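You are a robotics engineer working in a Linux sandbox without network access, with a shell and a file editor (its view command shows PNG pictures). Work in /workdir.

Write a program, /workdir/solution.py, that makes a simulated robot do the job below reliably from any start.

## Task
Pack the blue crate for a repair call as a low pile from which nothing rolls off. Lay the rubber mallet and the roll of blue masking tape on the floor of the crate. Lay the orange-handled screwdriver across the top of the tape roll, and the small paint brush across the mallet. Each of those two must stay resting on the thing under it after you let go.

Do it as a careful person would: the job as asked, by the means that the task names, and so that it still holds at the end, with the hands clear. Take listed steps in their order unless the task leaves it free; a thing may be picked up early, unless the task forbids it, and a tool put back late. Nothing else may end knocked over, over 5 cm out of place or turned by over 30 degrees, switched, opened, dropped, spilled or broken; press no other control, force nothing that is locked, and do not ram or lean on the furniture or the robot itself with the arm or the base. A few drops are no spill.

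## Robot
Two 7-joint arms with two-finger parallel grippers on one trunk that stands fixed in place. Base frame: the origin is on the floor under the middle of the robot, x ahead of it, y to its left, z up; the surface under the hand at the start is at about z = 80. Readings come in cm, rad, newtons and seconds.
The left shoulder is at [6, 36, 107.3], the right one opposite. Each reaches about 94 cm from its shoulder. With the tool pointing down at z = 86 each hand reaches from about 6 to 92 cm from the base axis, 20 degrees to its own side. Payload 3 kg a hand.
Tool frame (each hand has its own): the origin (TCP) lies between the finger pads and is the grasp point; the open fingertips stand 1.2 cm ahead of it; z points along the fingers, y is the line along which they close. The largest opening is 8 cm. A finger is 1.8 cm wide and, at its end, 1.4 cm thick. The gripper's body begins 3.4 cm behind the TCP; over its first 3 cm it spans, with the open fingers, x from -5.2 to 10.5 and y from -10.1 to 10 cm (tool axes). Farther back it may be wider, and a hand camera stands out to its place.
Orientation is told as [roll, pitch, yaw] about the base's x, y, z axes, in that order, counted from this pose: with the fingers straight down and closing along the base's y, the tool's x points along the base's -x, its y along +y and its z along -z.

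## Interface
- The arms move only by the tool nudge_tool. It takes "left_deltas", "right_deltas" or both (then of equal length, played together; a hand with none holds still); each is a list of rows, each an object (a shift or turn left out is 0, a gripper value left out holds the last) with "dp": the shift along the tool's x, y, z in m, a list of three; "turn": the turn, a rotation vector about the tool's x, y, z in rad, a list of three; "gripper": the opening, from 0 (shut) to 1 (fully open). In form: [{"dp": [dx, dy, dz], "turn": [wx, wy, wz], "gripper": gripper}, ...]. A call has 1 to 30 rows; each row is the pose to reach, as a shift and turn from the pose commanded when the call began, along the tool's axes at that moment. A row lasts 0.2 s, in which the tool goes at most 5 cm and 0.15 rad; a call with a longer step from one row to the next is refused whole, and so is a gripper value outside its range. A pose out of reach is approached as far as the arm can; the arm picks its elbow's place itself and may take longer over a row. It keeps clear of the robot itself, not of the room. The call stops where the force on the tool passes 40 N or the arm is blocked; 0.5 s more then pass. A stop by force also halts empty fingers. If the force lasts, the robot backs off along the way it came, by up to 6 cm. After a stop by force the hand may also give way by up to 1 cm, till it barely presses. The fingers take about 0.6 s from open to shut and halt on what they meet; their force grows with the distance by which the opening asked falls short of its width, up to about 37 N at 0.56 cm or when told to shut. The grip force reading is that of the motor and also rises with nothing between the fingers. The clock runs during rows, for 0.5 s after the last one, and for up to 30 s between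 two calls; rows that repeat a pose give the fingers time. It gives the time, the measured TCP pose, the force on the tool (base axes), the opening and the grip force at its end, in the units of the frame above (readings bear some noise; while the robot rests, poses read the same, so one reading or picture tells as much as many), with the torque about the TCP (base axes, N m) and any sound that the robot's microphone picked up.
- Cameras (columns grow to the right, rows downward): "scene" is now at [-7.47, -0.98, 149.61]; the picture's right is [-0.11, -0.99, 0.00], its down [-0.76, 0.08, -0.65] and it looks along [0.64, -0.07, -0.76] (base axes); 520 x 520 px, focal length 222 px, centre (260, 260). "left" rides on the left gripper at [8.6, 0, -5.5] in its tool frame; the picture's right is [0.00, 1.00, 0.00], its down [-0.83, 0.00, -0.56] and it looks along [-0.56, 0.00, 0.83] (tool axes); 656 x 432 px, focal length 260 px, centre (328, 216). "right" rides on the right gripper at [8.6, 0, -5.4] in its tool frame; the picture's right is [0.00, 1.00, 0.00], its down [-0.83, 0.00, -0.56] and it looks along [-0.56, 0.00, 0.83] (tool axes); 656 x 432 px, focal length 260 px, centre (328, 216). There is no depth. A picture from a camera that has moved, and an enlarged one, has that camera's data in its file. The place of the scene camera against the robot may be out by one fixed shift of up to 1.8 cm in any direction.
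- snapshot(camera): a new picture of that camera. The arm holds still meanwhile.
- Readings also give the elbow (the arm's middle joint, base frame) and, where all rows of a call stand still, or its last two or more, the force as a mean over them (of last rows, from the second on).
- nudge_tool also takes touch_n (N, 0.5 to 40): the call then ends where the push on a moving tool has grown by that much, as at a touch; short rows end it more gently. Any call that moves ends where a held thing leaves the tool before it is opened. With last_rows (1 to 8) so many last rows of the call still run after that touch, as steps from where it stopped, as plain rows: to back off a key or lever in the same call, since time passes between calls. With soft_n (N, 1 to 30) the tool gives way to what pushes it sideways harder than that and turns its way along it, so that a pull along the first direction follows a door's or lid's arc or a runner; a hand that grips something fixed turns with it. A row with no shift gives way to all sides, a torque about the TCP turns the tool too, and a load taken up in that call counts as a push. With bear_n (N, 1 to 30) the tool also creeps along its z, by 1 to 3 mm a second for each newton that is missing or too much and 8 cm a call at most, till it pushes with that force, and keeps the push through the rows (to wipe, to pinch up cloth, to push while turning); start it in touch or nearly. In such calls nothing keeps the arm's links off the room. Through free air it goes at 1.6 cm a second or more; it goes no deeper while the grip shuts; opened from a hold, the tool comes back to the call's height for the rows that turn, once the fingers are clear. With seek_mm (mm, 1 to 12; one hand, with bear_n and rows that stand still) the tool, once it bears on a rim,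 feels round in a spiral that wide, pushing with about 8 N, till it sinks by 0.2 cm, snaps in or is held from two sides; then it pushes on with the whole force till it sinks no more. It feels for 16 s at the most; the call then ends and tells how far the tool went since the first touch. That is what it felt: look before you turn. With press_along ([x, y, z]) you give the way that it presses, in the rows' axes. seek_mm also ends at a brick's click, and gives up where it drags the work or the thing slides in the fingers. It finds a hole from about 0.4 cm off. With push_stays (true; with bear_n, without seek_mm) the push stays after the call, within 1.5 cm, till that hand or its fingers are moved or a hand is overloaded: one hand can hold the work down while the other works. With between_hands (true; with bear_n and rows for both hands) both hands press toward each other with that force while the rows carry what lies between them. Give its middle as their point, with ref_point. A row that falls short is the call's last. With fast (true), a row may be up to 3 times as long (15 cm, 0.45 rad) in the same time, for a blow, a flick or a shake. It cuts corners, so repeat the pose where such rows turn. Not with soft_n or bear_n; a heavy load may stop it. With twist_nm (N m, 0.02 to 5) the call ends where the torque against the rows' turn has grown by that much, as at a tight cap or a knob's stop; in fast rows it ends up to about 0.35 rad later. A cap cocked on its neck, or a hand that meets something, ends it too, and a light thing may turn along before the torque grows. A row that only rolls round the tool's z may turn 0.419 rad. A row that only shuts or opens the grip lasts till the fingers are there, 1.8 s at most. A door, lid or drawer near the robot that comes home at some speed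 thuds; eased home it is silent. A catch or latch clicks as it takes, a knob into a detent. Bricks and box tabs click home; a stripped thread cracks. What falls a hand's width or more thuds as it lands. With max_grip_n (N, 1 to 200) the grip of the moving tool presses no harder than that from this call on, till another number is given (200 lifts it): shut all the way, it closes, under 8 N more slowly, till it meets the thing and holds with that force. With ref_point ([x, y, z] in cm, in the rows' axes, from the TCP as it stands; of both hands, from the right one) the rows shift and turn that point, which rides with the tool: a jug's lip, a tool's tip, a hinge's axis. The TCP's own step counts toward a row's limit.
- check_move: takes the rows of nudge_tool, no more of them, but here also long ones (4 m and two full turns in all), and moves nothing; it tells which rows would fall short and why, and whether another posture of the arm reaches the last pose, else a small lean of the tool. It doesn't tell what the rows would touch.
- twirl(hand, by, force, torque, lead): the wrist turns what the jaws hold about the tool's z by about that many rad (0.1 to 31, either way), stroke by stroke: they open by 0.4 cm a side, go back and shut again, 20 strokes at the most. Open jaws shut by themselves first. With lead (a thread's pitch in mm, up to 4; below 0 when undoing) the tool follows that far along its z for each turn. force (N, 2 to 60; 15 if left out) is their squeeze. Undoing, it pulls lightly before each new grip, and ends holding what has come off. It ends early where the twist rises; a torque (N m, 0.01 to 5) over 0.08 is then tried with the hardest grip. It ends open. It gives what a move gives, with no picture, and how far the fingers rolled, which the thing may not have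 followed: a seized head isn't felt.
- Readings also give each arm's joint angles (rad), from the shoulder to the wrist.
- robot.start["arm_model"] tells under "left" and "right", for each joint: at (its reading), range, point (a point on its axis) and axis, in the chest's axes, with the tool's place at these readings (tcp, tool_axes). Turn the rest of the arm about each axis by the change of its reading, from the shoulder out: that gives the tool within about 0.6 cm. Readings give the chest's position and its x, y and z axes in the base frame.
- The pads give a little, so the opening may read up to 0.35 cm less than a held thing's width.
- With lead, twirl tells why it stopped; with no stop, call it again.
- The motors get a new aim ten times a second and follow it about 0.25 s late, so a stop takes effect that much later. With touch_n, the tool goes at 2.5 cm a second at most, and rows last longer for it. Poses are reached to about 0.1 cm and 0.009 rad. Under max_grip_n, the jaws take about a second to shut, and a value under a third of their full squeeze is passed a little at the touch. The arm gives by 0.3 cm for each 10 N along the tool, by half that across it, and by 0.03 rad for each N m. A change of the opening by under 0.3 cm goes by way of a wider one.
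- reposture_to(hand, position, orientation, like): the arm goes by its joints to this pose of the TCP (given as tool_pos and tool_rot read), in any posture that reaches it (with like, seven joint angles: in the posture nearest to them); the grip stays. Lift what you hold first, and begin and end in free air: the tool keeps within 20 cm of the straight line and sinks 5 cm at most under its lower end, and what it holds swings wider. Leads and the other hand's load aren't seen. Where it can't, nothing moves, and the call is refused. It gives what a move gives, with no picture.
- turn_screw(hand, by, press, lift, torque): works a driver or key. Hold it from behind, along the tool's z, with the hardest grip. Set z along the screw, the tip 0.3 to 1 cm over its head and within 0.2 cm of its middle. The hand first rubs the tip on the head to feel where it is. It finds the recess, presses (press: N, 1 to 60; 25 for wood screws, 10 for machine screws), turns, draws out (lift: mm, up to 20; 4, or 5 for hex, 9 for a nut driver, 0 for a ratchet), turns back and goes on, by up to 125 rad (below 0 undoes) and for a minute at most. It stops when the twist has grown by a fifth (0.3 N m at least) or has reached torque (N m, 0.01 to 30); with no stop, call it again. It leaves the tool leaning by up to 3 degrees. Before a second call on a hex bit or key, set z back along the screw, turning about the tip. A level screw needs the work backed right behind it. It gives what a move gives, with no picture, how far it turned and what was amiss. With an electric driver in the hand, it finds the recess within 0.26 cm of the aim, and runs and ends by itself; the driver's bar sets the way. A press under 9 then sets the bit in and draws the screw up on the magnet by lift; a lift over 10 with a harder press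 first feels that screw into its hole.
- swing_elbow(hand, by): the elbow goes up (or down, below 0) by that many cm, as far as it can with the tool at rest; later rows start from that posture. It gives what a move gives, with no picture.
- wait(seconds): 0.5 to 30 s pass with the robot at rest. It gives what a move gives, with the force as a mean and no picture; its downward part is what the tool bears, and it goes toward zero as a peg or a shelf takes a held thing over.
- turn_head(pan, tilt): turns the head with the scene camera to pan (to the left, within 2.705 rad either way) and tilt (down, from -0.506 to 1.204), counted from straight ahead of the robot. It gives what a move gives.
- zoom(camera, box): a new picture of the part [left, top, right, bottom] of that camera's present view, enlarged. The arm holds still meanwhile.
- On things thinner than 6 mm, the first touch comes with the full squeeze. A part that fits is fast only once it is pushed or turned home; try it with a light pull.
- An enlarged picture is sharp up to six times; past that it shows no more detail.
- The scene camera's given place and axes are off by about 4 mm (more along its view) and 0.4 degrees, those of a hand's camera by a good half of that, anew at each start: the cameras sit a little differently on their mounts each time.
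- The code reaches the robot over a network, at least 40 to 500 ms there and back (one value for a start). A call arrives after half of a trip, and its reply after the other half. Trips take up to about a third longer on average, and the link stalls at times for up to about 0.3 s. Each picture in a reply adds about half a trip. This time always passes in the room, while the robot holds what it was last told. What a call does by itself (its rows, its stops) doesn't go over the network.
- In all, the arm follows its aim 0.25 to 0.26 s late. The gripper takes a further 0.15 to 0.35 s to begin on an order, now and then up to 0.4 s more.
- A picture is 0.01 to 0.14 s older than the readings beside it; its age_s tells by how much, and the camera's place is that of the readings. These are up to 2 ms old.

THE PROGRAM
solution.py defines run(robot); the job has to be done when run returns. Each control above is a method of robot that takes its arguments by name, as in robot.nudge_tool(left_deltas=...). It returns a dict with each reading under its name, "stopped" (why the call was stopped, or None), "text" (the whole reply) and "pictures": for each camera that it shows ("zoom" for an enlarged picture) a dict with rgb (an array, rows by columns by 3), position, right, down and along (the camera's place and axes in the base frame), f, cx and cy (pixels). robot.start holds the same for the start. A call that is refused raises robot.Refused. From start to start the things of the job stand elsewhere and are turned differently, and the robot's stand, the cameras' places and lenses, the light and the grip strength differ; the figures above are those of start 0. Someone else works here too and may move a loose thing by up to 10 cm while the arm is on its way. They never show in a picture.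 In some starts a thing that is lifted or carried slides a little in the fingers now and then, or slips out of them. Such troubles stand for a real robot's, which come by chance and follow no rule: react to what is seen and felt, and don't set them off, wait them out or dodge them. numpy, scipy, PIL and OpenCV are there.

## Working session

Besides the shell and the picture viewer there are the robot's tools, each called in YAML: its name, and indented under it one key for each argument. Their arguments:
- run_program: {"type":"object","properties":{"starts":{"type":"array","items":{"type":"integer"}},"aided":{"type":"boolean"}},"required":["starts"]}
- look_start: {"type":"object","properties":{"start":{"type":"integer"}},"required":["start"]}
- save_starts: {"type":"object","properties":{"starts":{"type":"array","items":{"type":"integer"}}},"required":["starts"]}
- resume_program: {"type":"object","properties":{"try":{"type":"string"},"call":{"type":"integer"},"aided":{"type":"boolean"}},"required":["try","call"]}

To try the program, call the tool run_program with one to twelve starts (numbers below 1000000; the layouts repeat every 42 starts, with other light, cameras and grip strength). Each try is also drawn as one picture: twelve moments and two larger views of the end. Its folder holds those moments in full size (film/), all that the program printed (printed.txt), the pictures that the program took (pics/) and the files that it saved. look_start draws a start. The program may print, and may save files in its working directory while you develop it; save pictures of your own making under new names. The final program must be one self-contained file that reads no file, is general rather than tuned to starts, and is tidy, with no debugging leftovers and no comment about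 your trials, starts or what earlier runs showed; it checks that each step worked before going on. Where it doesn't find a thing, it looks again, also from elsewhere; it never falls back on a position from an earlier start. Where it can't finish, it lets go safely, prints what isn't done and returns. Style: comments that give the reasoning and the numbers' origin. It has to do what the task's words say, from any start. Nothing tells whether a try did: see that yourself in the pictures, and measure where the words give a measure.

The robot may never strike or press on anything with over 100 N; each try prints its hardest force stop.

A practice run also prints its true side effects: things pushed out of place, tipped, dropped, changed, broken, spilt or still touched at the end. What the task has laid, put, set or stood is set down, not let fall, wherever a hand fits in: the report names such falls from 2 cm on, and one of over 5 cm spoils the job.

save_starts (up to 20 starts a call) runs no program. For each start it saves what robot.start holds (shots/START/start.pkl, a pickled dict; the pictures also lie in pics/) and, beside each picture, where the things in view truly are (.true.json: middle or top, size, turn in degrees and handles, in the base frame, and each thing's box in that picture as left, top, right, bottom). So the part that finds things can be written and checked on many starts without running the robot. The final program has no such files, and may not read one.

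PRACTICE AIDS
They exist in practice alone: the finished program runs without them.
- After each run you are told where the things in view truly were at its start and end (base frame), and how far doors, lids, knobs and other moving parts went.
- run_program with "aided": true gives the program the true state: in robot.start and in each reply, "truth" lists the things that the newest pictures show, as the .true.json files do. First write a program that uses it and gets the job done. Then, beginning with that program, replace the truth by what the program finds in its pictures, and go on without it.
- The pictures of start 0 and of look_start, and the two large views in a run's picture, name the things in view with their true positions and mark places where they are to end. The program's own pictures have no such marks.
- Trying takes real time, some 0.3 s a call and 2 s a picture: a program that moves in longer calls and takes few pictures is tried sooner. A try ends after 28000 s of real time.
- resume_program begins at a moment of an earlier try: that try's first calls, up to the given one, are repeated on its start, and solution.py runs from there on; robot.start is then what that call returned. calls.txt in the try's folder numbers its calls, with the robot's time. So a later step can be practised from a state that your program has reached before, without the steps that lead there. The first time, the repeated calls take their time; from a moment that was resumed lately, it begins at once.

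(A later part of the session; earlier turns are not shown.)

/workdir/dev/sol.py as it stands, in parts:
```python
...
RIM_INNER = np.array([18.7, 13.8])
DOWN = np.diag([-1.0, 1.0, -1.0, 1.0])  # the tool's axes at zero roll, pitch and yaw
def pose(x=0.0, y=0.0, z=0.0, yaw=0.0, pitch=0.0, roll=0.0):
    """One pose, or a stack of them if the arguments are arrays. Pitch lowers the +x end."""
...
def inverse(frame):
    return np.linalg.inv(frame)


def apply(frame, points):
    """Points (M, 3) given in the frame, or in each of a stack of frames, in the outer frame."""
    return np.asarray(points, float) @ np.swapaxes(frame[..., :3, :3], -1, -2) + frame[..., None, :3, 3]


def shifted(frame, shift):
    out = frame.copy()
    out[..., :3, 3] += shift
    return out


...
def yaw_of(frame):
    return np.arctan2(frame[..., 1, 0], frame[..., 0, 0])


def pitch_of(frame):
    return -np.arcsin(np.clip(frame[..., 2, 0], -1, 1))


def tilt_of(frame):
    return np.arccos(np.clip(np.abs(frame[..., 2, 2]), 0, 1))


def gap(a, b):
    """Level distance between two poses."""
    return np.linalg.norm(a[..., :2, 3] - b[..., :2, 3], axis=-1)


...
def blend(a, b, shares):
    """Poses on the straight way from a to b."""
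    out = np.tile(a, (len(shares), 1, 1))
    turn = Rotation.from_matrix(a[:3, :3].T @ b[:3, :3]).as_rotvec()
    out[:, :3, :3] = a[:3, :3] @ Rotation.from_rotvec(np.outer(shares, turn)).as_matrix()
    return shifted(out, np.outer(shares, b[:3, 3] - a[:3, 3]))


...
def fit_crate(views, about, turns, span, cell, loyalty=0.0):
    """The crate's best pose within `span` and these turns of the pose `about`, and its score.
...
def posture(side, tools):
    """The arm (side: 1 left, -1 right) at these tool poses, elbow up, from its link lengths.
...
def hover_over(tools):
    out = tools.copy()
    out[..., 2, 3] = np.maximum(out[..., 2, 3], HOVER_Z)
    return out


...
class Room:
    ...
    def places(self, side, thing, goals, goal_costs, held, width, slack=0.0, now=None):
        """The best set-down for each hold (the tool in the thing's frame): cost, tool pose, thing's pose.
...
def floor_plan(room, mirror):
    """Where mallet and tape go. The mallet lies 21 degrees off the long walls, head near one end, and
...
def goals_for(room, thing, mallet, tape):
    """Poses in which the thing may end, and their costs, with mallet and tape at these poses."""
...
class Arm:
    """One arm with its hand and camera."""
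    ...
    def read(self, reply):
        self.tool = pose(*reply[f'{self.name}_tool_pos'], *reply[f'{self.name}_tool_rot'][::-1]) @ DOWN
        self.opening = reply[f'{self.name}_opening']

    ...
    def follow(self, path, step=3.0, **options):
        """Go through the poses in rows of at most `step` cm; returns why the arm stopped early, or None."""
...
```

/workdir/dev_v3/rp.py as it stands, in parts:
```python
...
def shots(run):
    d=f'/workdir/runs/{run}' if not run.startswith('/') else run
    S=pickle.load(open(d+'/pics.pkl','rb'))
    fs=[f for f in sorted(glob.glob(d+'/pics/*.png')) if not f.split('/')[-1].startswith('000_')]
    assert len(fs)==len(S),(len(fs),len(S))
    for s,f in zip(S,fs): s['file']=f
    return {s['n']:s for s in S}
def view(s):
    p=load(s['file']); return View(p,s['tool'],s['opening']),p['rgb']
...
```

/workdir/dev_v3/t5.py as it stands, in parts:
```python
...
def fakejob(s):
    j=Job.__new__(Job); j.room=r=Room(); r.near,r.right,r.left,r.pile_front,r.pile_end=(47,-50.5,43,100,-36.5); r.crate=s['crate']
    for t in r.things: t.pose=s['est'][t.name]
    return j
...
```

```bash
cd /workdir && ls runs/017_start12; sed -n '99,113p' runs/017_start12/calls.txt | cut -c1-420; grep -vE " crate |ADVANCE| below |FIND|see tape" runs/017_start12/log.txt | cut -c1-165 | sed -n '56,120p' | grep -vE "held" | head -40
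```

```text
calls.txt
film
film.png
log.txt
pics
pics.pkl
printed.txt
solution.py
99 241.5 s nudge_tool
100 244.2 s nudge_tool
101 247.3 s nudge_tool
102 247.5 s snapshot
103 248.9 s nudge_tool
104 249.1 s snapshot
105 250.1 s nudge_tool
106 250.3 s snapshot
107 251.3 s nudge_tool
108 251.5 s snapshot
109 252.7 s nudge_tool
110 253.5 s nudge_tool
111 256.0 s nudge_tool
112 257.1 s nudge_tool
113 261.9 s nudge_tool
[181 378s]    stop  [75.14, 17.76, 81.79] [1.2, 0.5, 0.1]
[181 378s]  down (71.00,16.00,81.25 y-68.8 p-0.0 r0.0) dz-0.05
[186 385s] PICK tape left c0.4 o4.4 tilt6 (74.81,18.54,81.56 y-56.2 p-6.2 r0.3) at [-0.   4.7  0.3] stop None
[195 401s]  gripped 1.58 (-0.09,-4.64,-0.40 y-0.1 p6.5 r0.3)
[205 413s] SETBACK the tape does not stay still in the fingers
[214 430s]    stop  [74.83, 18.15, 81.87] [-0.3, 0.5, 0.5]
[214 430s]  down (71.00,16.00,81.25 y-63.4 p-0.0 r0.0) dz0.05
[219 438s] PICK tape left c0.4 o4.4 tilt6 (74.45,18.97,81.56 y-50.0 p-6.2 r0.3) at [-0.   4.7  0.3] stop None
[228 454s]  gripped 1.82 (-0.06,-4.62,-0.34 y0.1 p7.1 r-0.1)
[238 466s] SETBACK the tape does not stay still in the fingers
[248 483s]    stop  [74.7, 18.71, 85.25] [0.0, 0.1, -1.2]
[249 484s]    stop  [74.74, 18.72, 85.04] [-0.7, 0.6, -0.5]
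[249 484s]  down (71.00,16.00,81.25 y-60.5 p-0.0 r0.0) dz3.09
[256 494s] PICK tape left c0.4 o4.4 tilt7 (70.25,21.08,81.55 y8.1 p-6.8 r0.0) at [-0.   4.7  0.3] stop None
[265 511s]  gripped 1.63 (-0.12,-4.68,-0.30 y-0.1 p7.1 r-0.1)
[275 523s] SETBACK the tape does not stay still in the fingers
[284 541s]    stop  [73.8, 19.91, 81.59] [0.5, 0.4, -0.6]
[284 541s]  down (71.00,16.00,81.25 y-44.8 p-0.0 r0.0) dz-0.39
[289 548s] PICK tape left c0.4 o4.4 tilt6 (73.45,20.27,81.56 y-33.0 p-6.1 r0.3) at [-0.   4.7  0.3] stop None
[298 564s]  gripped 1.79 (-0.11,-4.67,-0.31 y-0.0 p6.8 r0.1)
[308 576s] SETBACK the tape does not stay still in the fingers
[317 593s]    stop  [74.48, 19.05, 81.59] [0.4, 0.2, 0.4]
[317 593s]  down (71.00,16.00,81.25 y-54.5 p-0.0 r0.0) dz-0.08
[322 601s] PICK tape left c0.4 o4.4 tilt6 (74.11,19.55,81.56 y-41.7 p-6.2 r0.3) at [-0.   4.7  0.3] stop None
[331 617s]  gripped 1.87 (-0.09,-4.63,-0.35 y0.1 p7.5 r0.2)
[341 629s] SETBACK the tape does not stay still in the fingers
[347 637s] SETBACK the tape slipped out of the fingers
[357 661s] PICK tape left c0.4 o4.4 tilt7 (75.05,14.97,81.56 y-109.9 p-6.9 r0.1) at [0.  4.7 0.3] stop None
[366 680s]  gripped 1.84 (0.01,-4.58,-0.33 y0.1 p7.1 r0.3)
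```

```bash
cd /workdir/dev && python - <<'E'
from rp import *
from t5 import fakejob
S=shots('017_start12'); N=sorted(S)
for n in (102,104,106,108):
    s=S[n]; T=s['tool']; D=T@DOWN
    print(n,T[:3,3].round(2),np.degrees([yaw_of(D),pitch_of(D),tilt_of(D)]).round(1),[np.round(x,2) for x in posture(1,T[None])[:3]])
s=S[104]; j=fakejob(s); r=j.room; r.near,r.right,r.left,r.pile_front,r.pile_end=(52,-55.5,38,105,-42)
for m in itertools.product((-1,1),repeat=2):
    f=floor_plan(r,m)
    if gap(f[0],r.mallet.pose)<3:
        g,c=goals_for(r,r.tape,*f); print(g[0][:3,3])
        cost,tool,goal=r.places(1,r.tape,g,c,s['held'][None],1.8,0.7,s['tool']); D=tool[0]@DOWN
        print(cost,tool[0][:3,3],np.degrees([yaw_of(D),pitch_of(D),tilt_of(D)]).round(1),[np.round(x,2) for x in posture(1,np.array([tool[0],hover_over(tool[0])]))[:3]])
E
grep -n "" /workdir/runs/017_start12/printed.txt | head -3; ls /workdir/runs/017_start12/pics | head -5; cat /workdir/runs/017_start12/pics/$(ls /workdir/runs/017_start12/pics | grep json | grep -v true | sed -n 10p) | head -c 600
```

```text
102 [ 69.17  -0.31 106.75] [-83.8  -6.5   6.5] [array([65.8]), array([1.21]), array([-1.])]
104 [ 69.21  -0.28 106.66] [-83.8  -6.6   6.6] [array([65.78]), array([1.21]), array([-1.])]
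106 [ 69.08  -0.36 106.61] [-83.8  -6.6   6.6] [array([65.69]), array([1.21]), array([-1.])]
108 [ 69.08  -0.47 106.57] [-83.4  -6.6   6.6] [array([65.68]), array([1.2]), array([-0.99])]
[ 64.40721207 -13.30159845  81.85      ]
[4.5380171] [ 68.56101653 -11.26856978  82.43933543] [-67.9  -2.4   2.6] [array([69.2 , 70.21]), array([1.02, 1.31]), array([-0.57, -0.56])]
[ 80.2879505  -11.35168895  81.85      ]
[2411.52930976] [77.2491119  -7.86560849 82.43933543] [37.1 -2.4  2.6] [array([74.35, 75.28]), array([1.27, 1.49]), array([1.22, 1.21])]
1:Trying again: the mallet slipped out of the fingers.
2:Trying again: the tape is not where it was.
3:Trying again: the tape slipped out of the fingers.
000_left.json
000_left.png
000_right.json
000_right.png
000_scene.json
{"position": [75.66, 0.66, 109.13], "right": [0.9771, 0.1672, 0.1312], "down": [0.189, -0.9661, -0.1763], "along": [0.0973, 0.197, -0.9755], "f": 260.5, "cx": 328.0, "cy": 216.0, "age_s": 0.039}
```

```bash
cd /workdir && cp solution.py /tmp/sol_keep.py && cat dev/sol.py > solution.py && cat >> solution.py <<'E'

def run(robot):
    s=robot.start
    a=Arm.__new__(Arm); a.robot=robot; a.side=1; a.name='left'
    r=robot.wait(seconds=0.5); a.read(r)
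    print(r['text'][:1200])
    goal=shifted(a.tool,(-0.6,-11,-7))
    rows=[{'dp': (m[:3, 3] / 100).tolist()} for m in inverse(a.tool)@blend(a.tool,goal,np.linspace(0,1,6)[1:])]
    print(robot.check_move(left_deltas=rows)['text'][:900])
    r=robot.nudge_tool(left_deltas=rows); print(r['text'][:1200])
E
```

```text
(no output)
```

resume_program:
  try: "017_start12"
  call: 101
  aided: true

```text
start 12: the program ran to its end; ended at 250 s after 3 calls; force stops 0; side effects: tape is still touched; picture: runs/018_start12/film.png
truly, at the start (base frame, cm): rubber mallet middle [81.9, 20.0, 82.9], turned -180.0 degrees; blue crate top [72.1, -10.4, 80.6], turned 7.0 degrees; masking tape middle [83.1, 33.0, 81.2], turned 173.0 degrees; cross screwdriver middle [78.9, -40.8, 81.5], turned -114.0 degrees; paint brush middle [61.9, -46.7, 80.6], turned -172.0 degrees; blue crate middle [72.1, -10.4, 87.5], turned 7.0 degrees
truly, at the end (base frame, cm): rubber mallet middle [71.5, -5.9, 83.5], turned -14.0 degrees; blue crate top [72.2, -9.8, 80.6], turned 7.0 degrees; masking tape middle [64.6, -0.8, 106.1], turned -149.0 degrees; cross screwdriver middle [78.9, -40.8, 81.5], turned -114.0 degrees; paint brush middle [61.9, -46.7, 80.6], turned -172.0 degrees; blue crate middle [72.2, -9.8, 87.5], turned 7.0 degrees; wound stator middle [109.5, -2.2, 104.6], turned 92.0 degrees; wound stator middle [109.5, -2.2, 112.0], turned -179.0 degrees; wound stator middle [109.5, -6.6, 108.3], turned -180.0 degrees; wound stator middle [109.3, -6.6, 100.9], turned -180.0 degrees; wound stator middle [109.3, -2.2, 97.2], turned 90.0 degrees; wound stator middle [109.3, -11.0, 104.6], turned 89.0 degrees; wound stator middle [109.4, 2.2, 93.5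], turned 179.0 degrees; wound stator middle [109.4, -11.0, 97.2], turned 89.0 degrees; wound stator middle [109.5, -6.6, 93.5], turned 89.0 degrees; wound stator middle [109.3, -15.4, 100.9], turned 88.0 degrees
time_s: 248.5
left_tool_pos: [69.2, -0.26, 106.79]
left_tool_rot: [-0.007, -0.115, -1.462]
left_wrist_force: [0.3, 0.0, -1.7]
left_mean force: [0.04, -0.04, -0.98]
left_wrist_torque: [-0.01, -0.06, 0.02]
left_opening: 1.8
left_gripper_force: 44.8
left_joint angles: [2.861, -1.178, -1.59, 1.234, -1.133, 1.581, -0.49]
left_elbow: [36.38, 36.37, 119.16]
right_tool_pos: [35.92, -57.86, 113.91]
right_tool_rot: [0.003, -0.003, -0.004]
right_wrist_force: [-0.6, -1.0, 0.5]
right_mean force: [0.08, -0.3, -0.18]
right_wrist_torque: [-0.01, 0.02, 0.01]
right_opening: 8.0
right_gripper_force: 0.0
right_joint angles: [-0.129, -0.656, -0.414, 2.459, -0.253, 1.304, -0.393]
right_elbow: [-7.38, -37.61, 136.75]
chest position: [0.0, -0.02, 107.3]
chest axes: [[1.0, 0.0, 0.0], [0.0, 1.0, 0.0], [0.0, 0.0, 1.0]]
head pan, tilt: [-0.138, 0.838]
left hand would fall short: row 1, 2, 3, 4, 5 (row 1: joint 1 at its end (1 is at the shoulder); short by 2.5 cm and 0.0 rad; another posture of the arm reaches the last pose)
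time_s: 249.6
left_tool_pos: [69.2, -0.27, 106.63]
left_tool_rot: [-0.007, -0.115, -1.462]
left_wrist_force: [-1.1, -0.5, -1.4]
left_wrist_torque: [-0.01, -0.05, 0.0]
left_opening: 1.84
left_gripper_force: 44.5
left_joint angles: [2.859, -1.18, -1.592, 1.236, -1.133, 1.58, -0.49]
left_elbow: [36.38, 36.37, 119.16]
left hand out of reach, approached as far as the arm can: row 1 (row 1: joint 1 at its end (1 is at the shoulder); short by 2.6 cm and 0.0 rad)
right_tool_pos: [35.92, -57.86, 113.91]
right_tool_rot: [0.003, -0.003, -0.004]
right_wrist_force: [-0.3, 0.5, 0.3]
right_wrist_torque: [-0.01, -0.01, -0.02]
right_opening: 8.0
right_gripper_force: 0.1
right_joint angles: [-0.129, -0.656, -0.414, 2.459, -0.253, 1.304, -0.393]
right_elbow: [-7.38, -37.61, 136.75]
left joints allow a turn about the tool's z of: [3.142, -2.443]
chest position: [0.0, -0.02, 107.3]
chest axes: [[1.0, 0.0, 0.0], [0.0, 1.0, 0.0], [0.0, 0.0, 1.0]]
head pan, tilt: [-0.138, 0.838]
```

```bash
cd /workdir && cat dev/sol.py > solution.py && cat >> solution.py <<'E'

def run(robot):
    a=Arm.__new__(Arm); a.robot=robot; a.side=1; a.name='left'
    r=robot.wait(seconds=0.5); a.read(r)
    print([ (round(j['range'][0],2),round(j['range'][1],2)) for j in (robot.start.get('arm_model',{}).get('left',{}) or {}).get('joints',[])] if isinstance(robot.start.get('arm_model',{}).get('left'),dict) else str(robot.start.get('arm_model'))[:300])
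    print([k for k in r])
    def show(tag):
        r=robot.wait(seconds=0.5); a.read(r); print(tag,r['time_s'],r['left_tool_pos'],r['left_tool_rot'],r['left_joint angles'],r['left_elbow'],r['left_opening']); return r
    def rep():
        r=show('before')
        try:
            q=robot.reposture_to(hand='left',position=r['left_tool_pos'],orientation=r['left_tool_rot'],like=[0,0,0,2.0,0,1.0,0.1]); print(q['stopped'],q['text'][-200:] if q['stopped'] else '')
        except robot.Refused as e: print('refused',e)
        show('after')
    print(a.follow([pose(62,20,114,-0.8)@DOWN])); show('a')
    print(a.follow([pose(54,36,114,0)@DOWN])); show('b')
    print(a.follow([pose(36,58,114,0)@DOWN])); show('park')
    print(a.follow([pose(54,36,114,0)@DOWN])); show('b')
    rep()
    print(a.follow([pose(69,-11,104,-1.2)@DOWN])); show('goal')
E
```

```text
(no output)
```

resume_program:
  try: "017_start12"
  call: 101

```text
start 12: the program ran to its end; ended at 274 s after 14 calls; force stops 0; side effects: none; picture: runs/019_start12/film.png
truly, at the start (base frame, cm): rubber mallet middle [81.9, 20.0, 82.9], turned -180.0 degrees; blue crate top [72.1, -10.4, 80.6], turned 7.0 degrees; masking tape middle [83.1, 33.0, 81.2], turned 173.0 degrees; cross screwdriver middle [78.9, -40.8, 81.5], turned -114.0 degrees; paint brush middle [61.9, -46.7, 80.6], turned -172.0 degrees; blue crate middle [72.1, -10.4, 87.5], turned 7.0 degrees
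truly, at the end (base frame, cm): rubber mallet middle [71.5, -5.9, 83.5], turned -14.0 degrees; blue crate top [72.2, -9.8, 80.6], turned 7.0 degrees; masking tape middle [65.4, 18.9, 81.2], turned -180.0 degrees; cross screwdriver middle [78.9, -40.8, 81.5], turned -114.0 degrees; paint brush middle [61.9, -46.7, 80.6], turned -172.0 degrees; blue crate middle [72.2, -9.8, 87.5], turned 7.0 degrees; wound stator middle [109.3, -19.8, 97.2], turned 89.0 degrees; wound stator middle [109.3, -15.4, 93.5], turned 91.0 degrees; wound stator middle [109.5, -2.2, 112.0], turned -179.0 degrees; wound stator middle [109.4, 2.2, 100.9], turned 89.0 degrees; wound stator middle [109.3, -11.0, 89.8], turned 89.0 degrees; wound stator middle [109.5, 2.2, 108.3], turned 179.0 degrees; wound stator middle [109.4, -19.8, 89.8], turned 90.0 degrees; wound stator middle [109.5, -24.2, 93.5], turned 179.0 degrees; wound stator middle [109.5, 6.6, 104.6], turned 91.0 degrees; wound stator middle [109.4, -15.4, 86.1], turned -180.0 degrees
[]
['stopped', 'text', 'time_s', 'left_tool_pos', 'left_tool_rot', 'left_wrist_force', 'left_mean force', 'left_wrist_torque', 'left_opening', 'left_gripper_force', 'left_joint angles', 'left_elbow', 'right_tool_pos', 'right_tool_rot', 'right_wrist_force', 'right_mean force', 'right_wrist_torque', 'right_opening', 'right_gripper_force', 'right_joint angles', 'right_elbow', 'chest position', 'chest axes', 'head pan, tilt', 'pictures']
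None
a 251.3 [61.99, 19.95, 114.06] [0.0, 0.002, -0.799] [2.115, -0.44, -1.623, 1.784, -0.45, 1.358, -0.211] [19.96, 43.51, 135.63] 0.0
None
b 254.6 [53.89, 36.03, 114.17] [0.0, 0.004, -0.002] [1.225, -0.557, -1.028, 2.136, -0.482, 1.347, 0.389] [8.12, 50.49, 136.33] 0.0
None
park 258.4 [35.88, 57.88, 113.69] [0.0, -0.002, 0.005] [0.641, -1.121, -0.874, 2.402, -0.764, 1.637, 0.103] [-11.12, 56.95, 126.04] 0.0
None
b 262.3 [54.08, 36.03, 114.23] [0.002, 0.002, -0.002] [1.241, -0.56, -1.038, 2.129, -0.489, 1.353, 0.394] [8.42, 50.66, 136.17] 0.0
before 263.4 [54.08, 36.03, 114.23] [0.002, 0.002, 0.0] [1.241, -0.56, -1.038, 2.129, -0.489, 1.353, 0.394] [8.42, 50.66, 136.17] 0.0
None 
after 267.5 [54.09, 36.05, 114.23] [0.002, 0.005, 0.0] [-0.002, -0.243, 0.002, 2.152, -0.002, 1.237, 0.0] [6.32, 36.06, 139.99] 0.0
None
goal 273.6 [69.0, -11.07, 103.95] [0.005, -0.002, -1.201] [0.552, 1.035, 0.279, 0.555, -0.243, 1.566, -0.504] [31.42, 17.69, 116.6] 0.0
```

```bash
cd /workdir/dev && cat > t11.py <<'E'
from rp import *
import glob
rng=np.random.default_rng(0); fp=[];det=[]
for d in sorted(glob.glob('/workdir/runs/01[46]_start*')):
    S=shots(d)
    for n,s in S.items():
        if s['thing'] and 98.5<s['tool'][2,3]<101.5 and (np.abs(apply(inverse(s['crate']),[s['tool'][:3,3]])[0,:2])<RIM_INNER).all():
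            v=view(s)[0]; C=s['crate']; row=[]
            for k in range(2):
                a=rng.uniform(0,6.28); b=C if k==0 else shifted(C,(7*np.cos(a),7*np.sin(a),0))
                still=fit_crate([v],b,np.radians([-1.5,0,1.5]),1.2,0.4)[1]
                m,sc=fit_crate([v],b,np.radians(np.arange(-36,37,1.5)),12.0,0.4)
                row+=[still,sc,gap(m,C)]
            fp.append(row)
fp=np.array(fp); print(len(fp)); print(np.percentile(fp,[0,10,50,90,100],axis=0).round(2))
for th in (0.15,0.2,0.25):
    print(th,'false',(fp[:,1]>np.maximum(1.5*fp[:,0],th)).sum(),'detected',(fp[:,4]>np.maximum(1.5*fp[:,3],th)).sum(),'right',((fp[:,4]>np.maximum(1.5*fp[:,3],th))&(fp[:,5]<2)).sum())
E
python t11.py; grep -E "PICK|SETBACK|gripped|stop  " /workdir/runs/017_start1/log.txt | tail -12 | cut -c1-170
```

```text
47
[[-1.000e-01  3.000e-02  0.000e+00 -1.500e-01  2.000e-02  3.000e-02]
 [-1.000e-02  6.000e-02  0.000e+00 -1.200e-01  5.000e-02  2.000e-01]
 [ 1.100e-01  1.200e-01  8.900e-01 -2.000e-02  1.200e-01  6.600e-01]
 [ 1.800e-01  1.800e-01  1.200e+01  4.000e-02  1.700e-01  1.305e+01]
 [ 2.400e-01  2.400e-01  1.471e+01  1.300e-01  2.600e-01  1.859e+01]]
0.15 false 0 detected 7 right 7
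0.2 false 0 detected 1 right 1
0.25 false 0 detected 1 right 1
[308 621s]    stop  [71.32, -15.11, 85.05] [-0.4, 0.3, -0.3]
[319 636s] PICK screwdriver right c6.6 o8.0 tilt4 (76.58,-14.18,82.75 y115.6 p-1.2 r-4.1) at [-5.  -0.   0.4] stop None
[331 659s] SETBACK the fingers missed the screwdriver
[333 663s] PICK screwdriver right c6.6 o8.0 tilt9 (76.57,-13.94,82.74 y-64.0 p7.8 r4.6) at [-5.   0.   0.4] stop None
[344 689s] SETBACK the fingers missed the screwdriver
[346 694s] PICK screwdriver right c7.4 o8.0 tilt17 (76.52,-14.31,83.08 y115.2 p-14.5 r-9.2) at [-5.   0.   0.6] stop None
[355 713s]    stop  [76.48, -14.38, 83.8] [0.0, 0.6, 0.5]
[358 721s] SETBACK the fingers missed the screwdriver
[360 726s] PICK screwdriver right c8.2 o8.0 tilt22 (75.63,-12.45,82.79 y-64.8 p21.0 r4.6) at [-7.   0.   0.4] stop None
[371 753s] SETBACK the fingers missed the screwdriver
[373 757s] PICK screwdriver right c5.5 o8.0 tilt8 (77.66,-13.70,82.72 y-66.7 p-6.1 r4.6) at [-5.   0.   0.4] stop None
[383 780s] SETBACK the fingers missed the screwdriver
```

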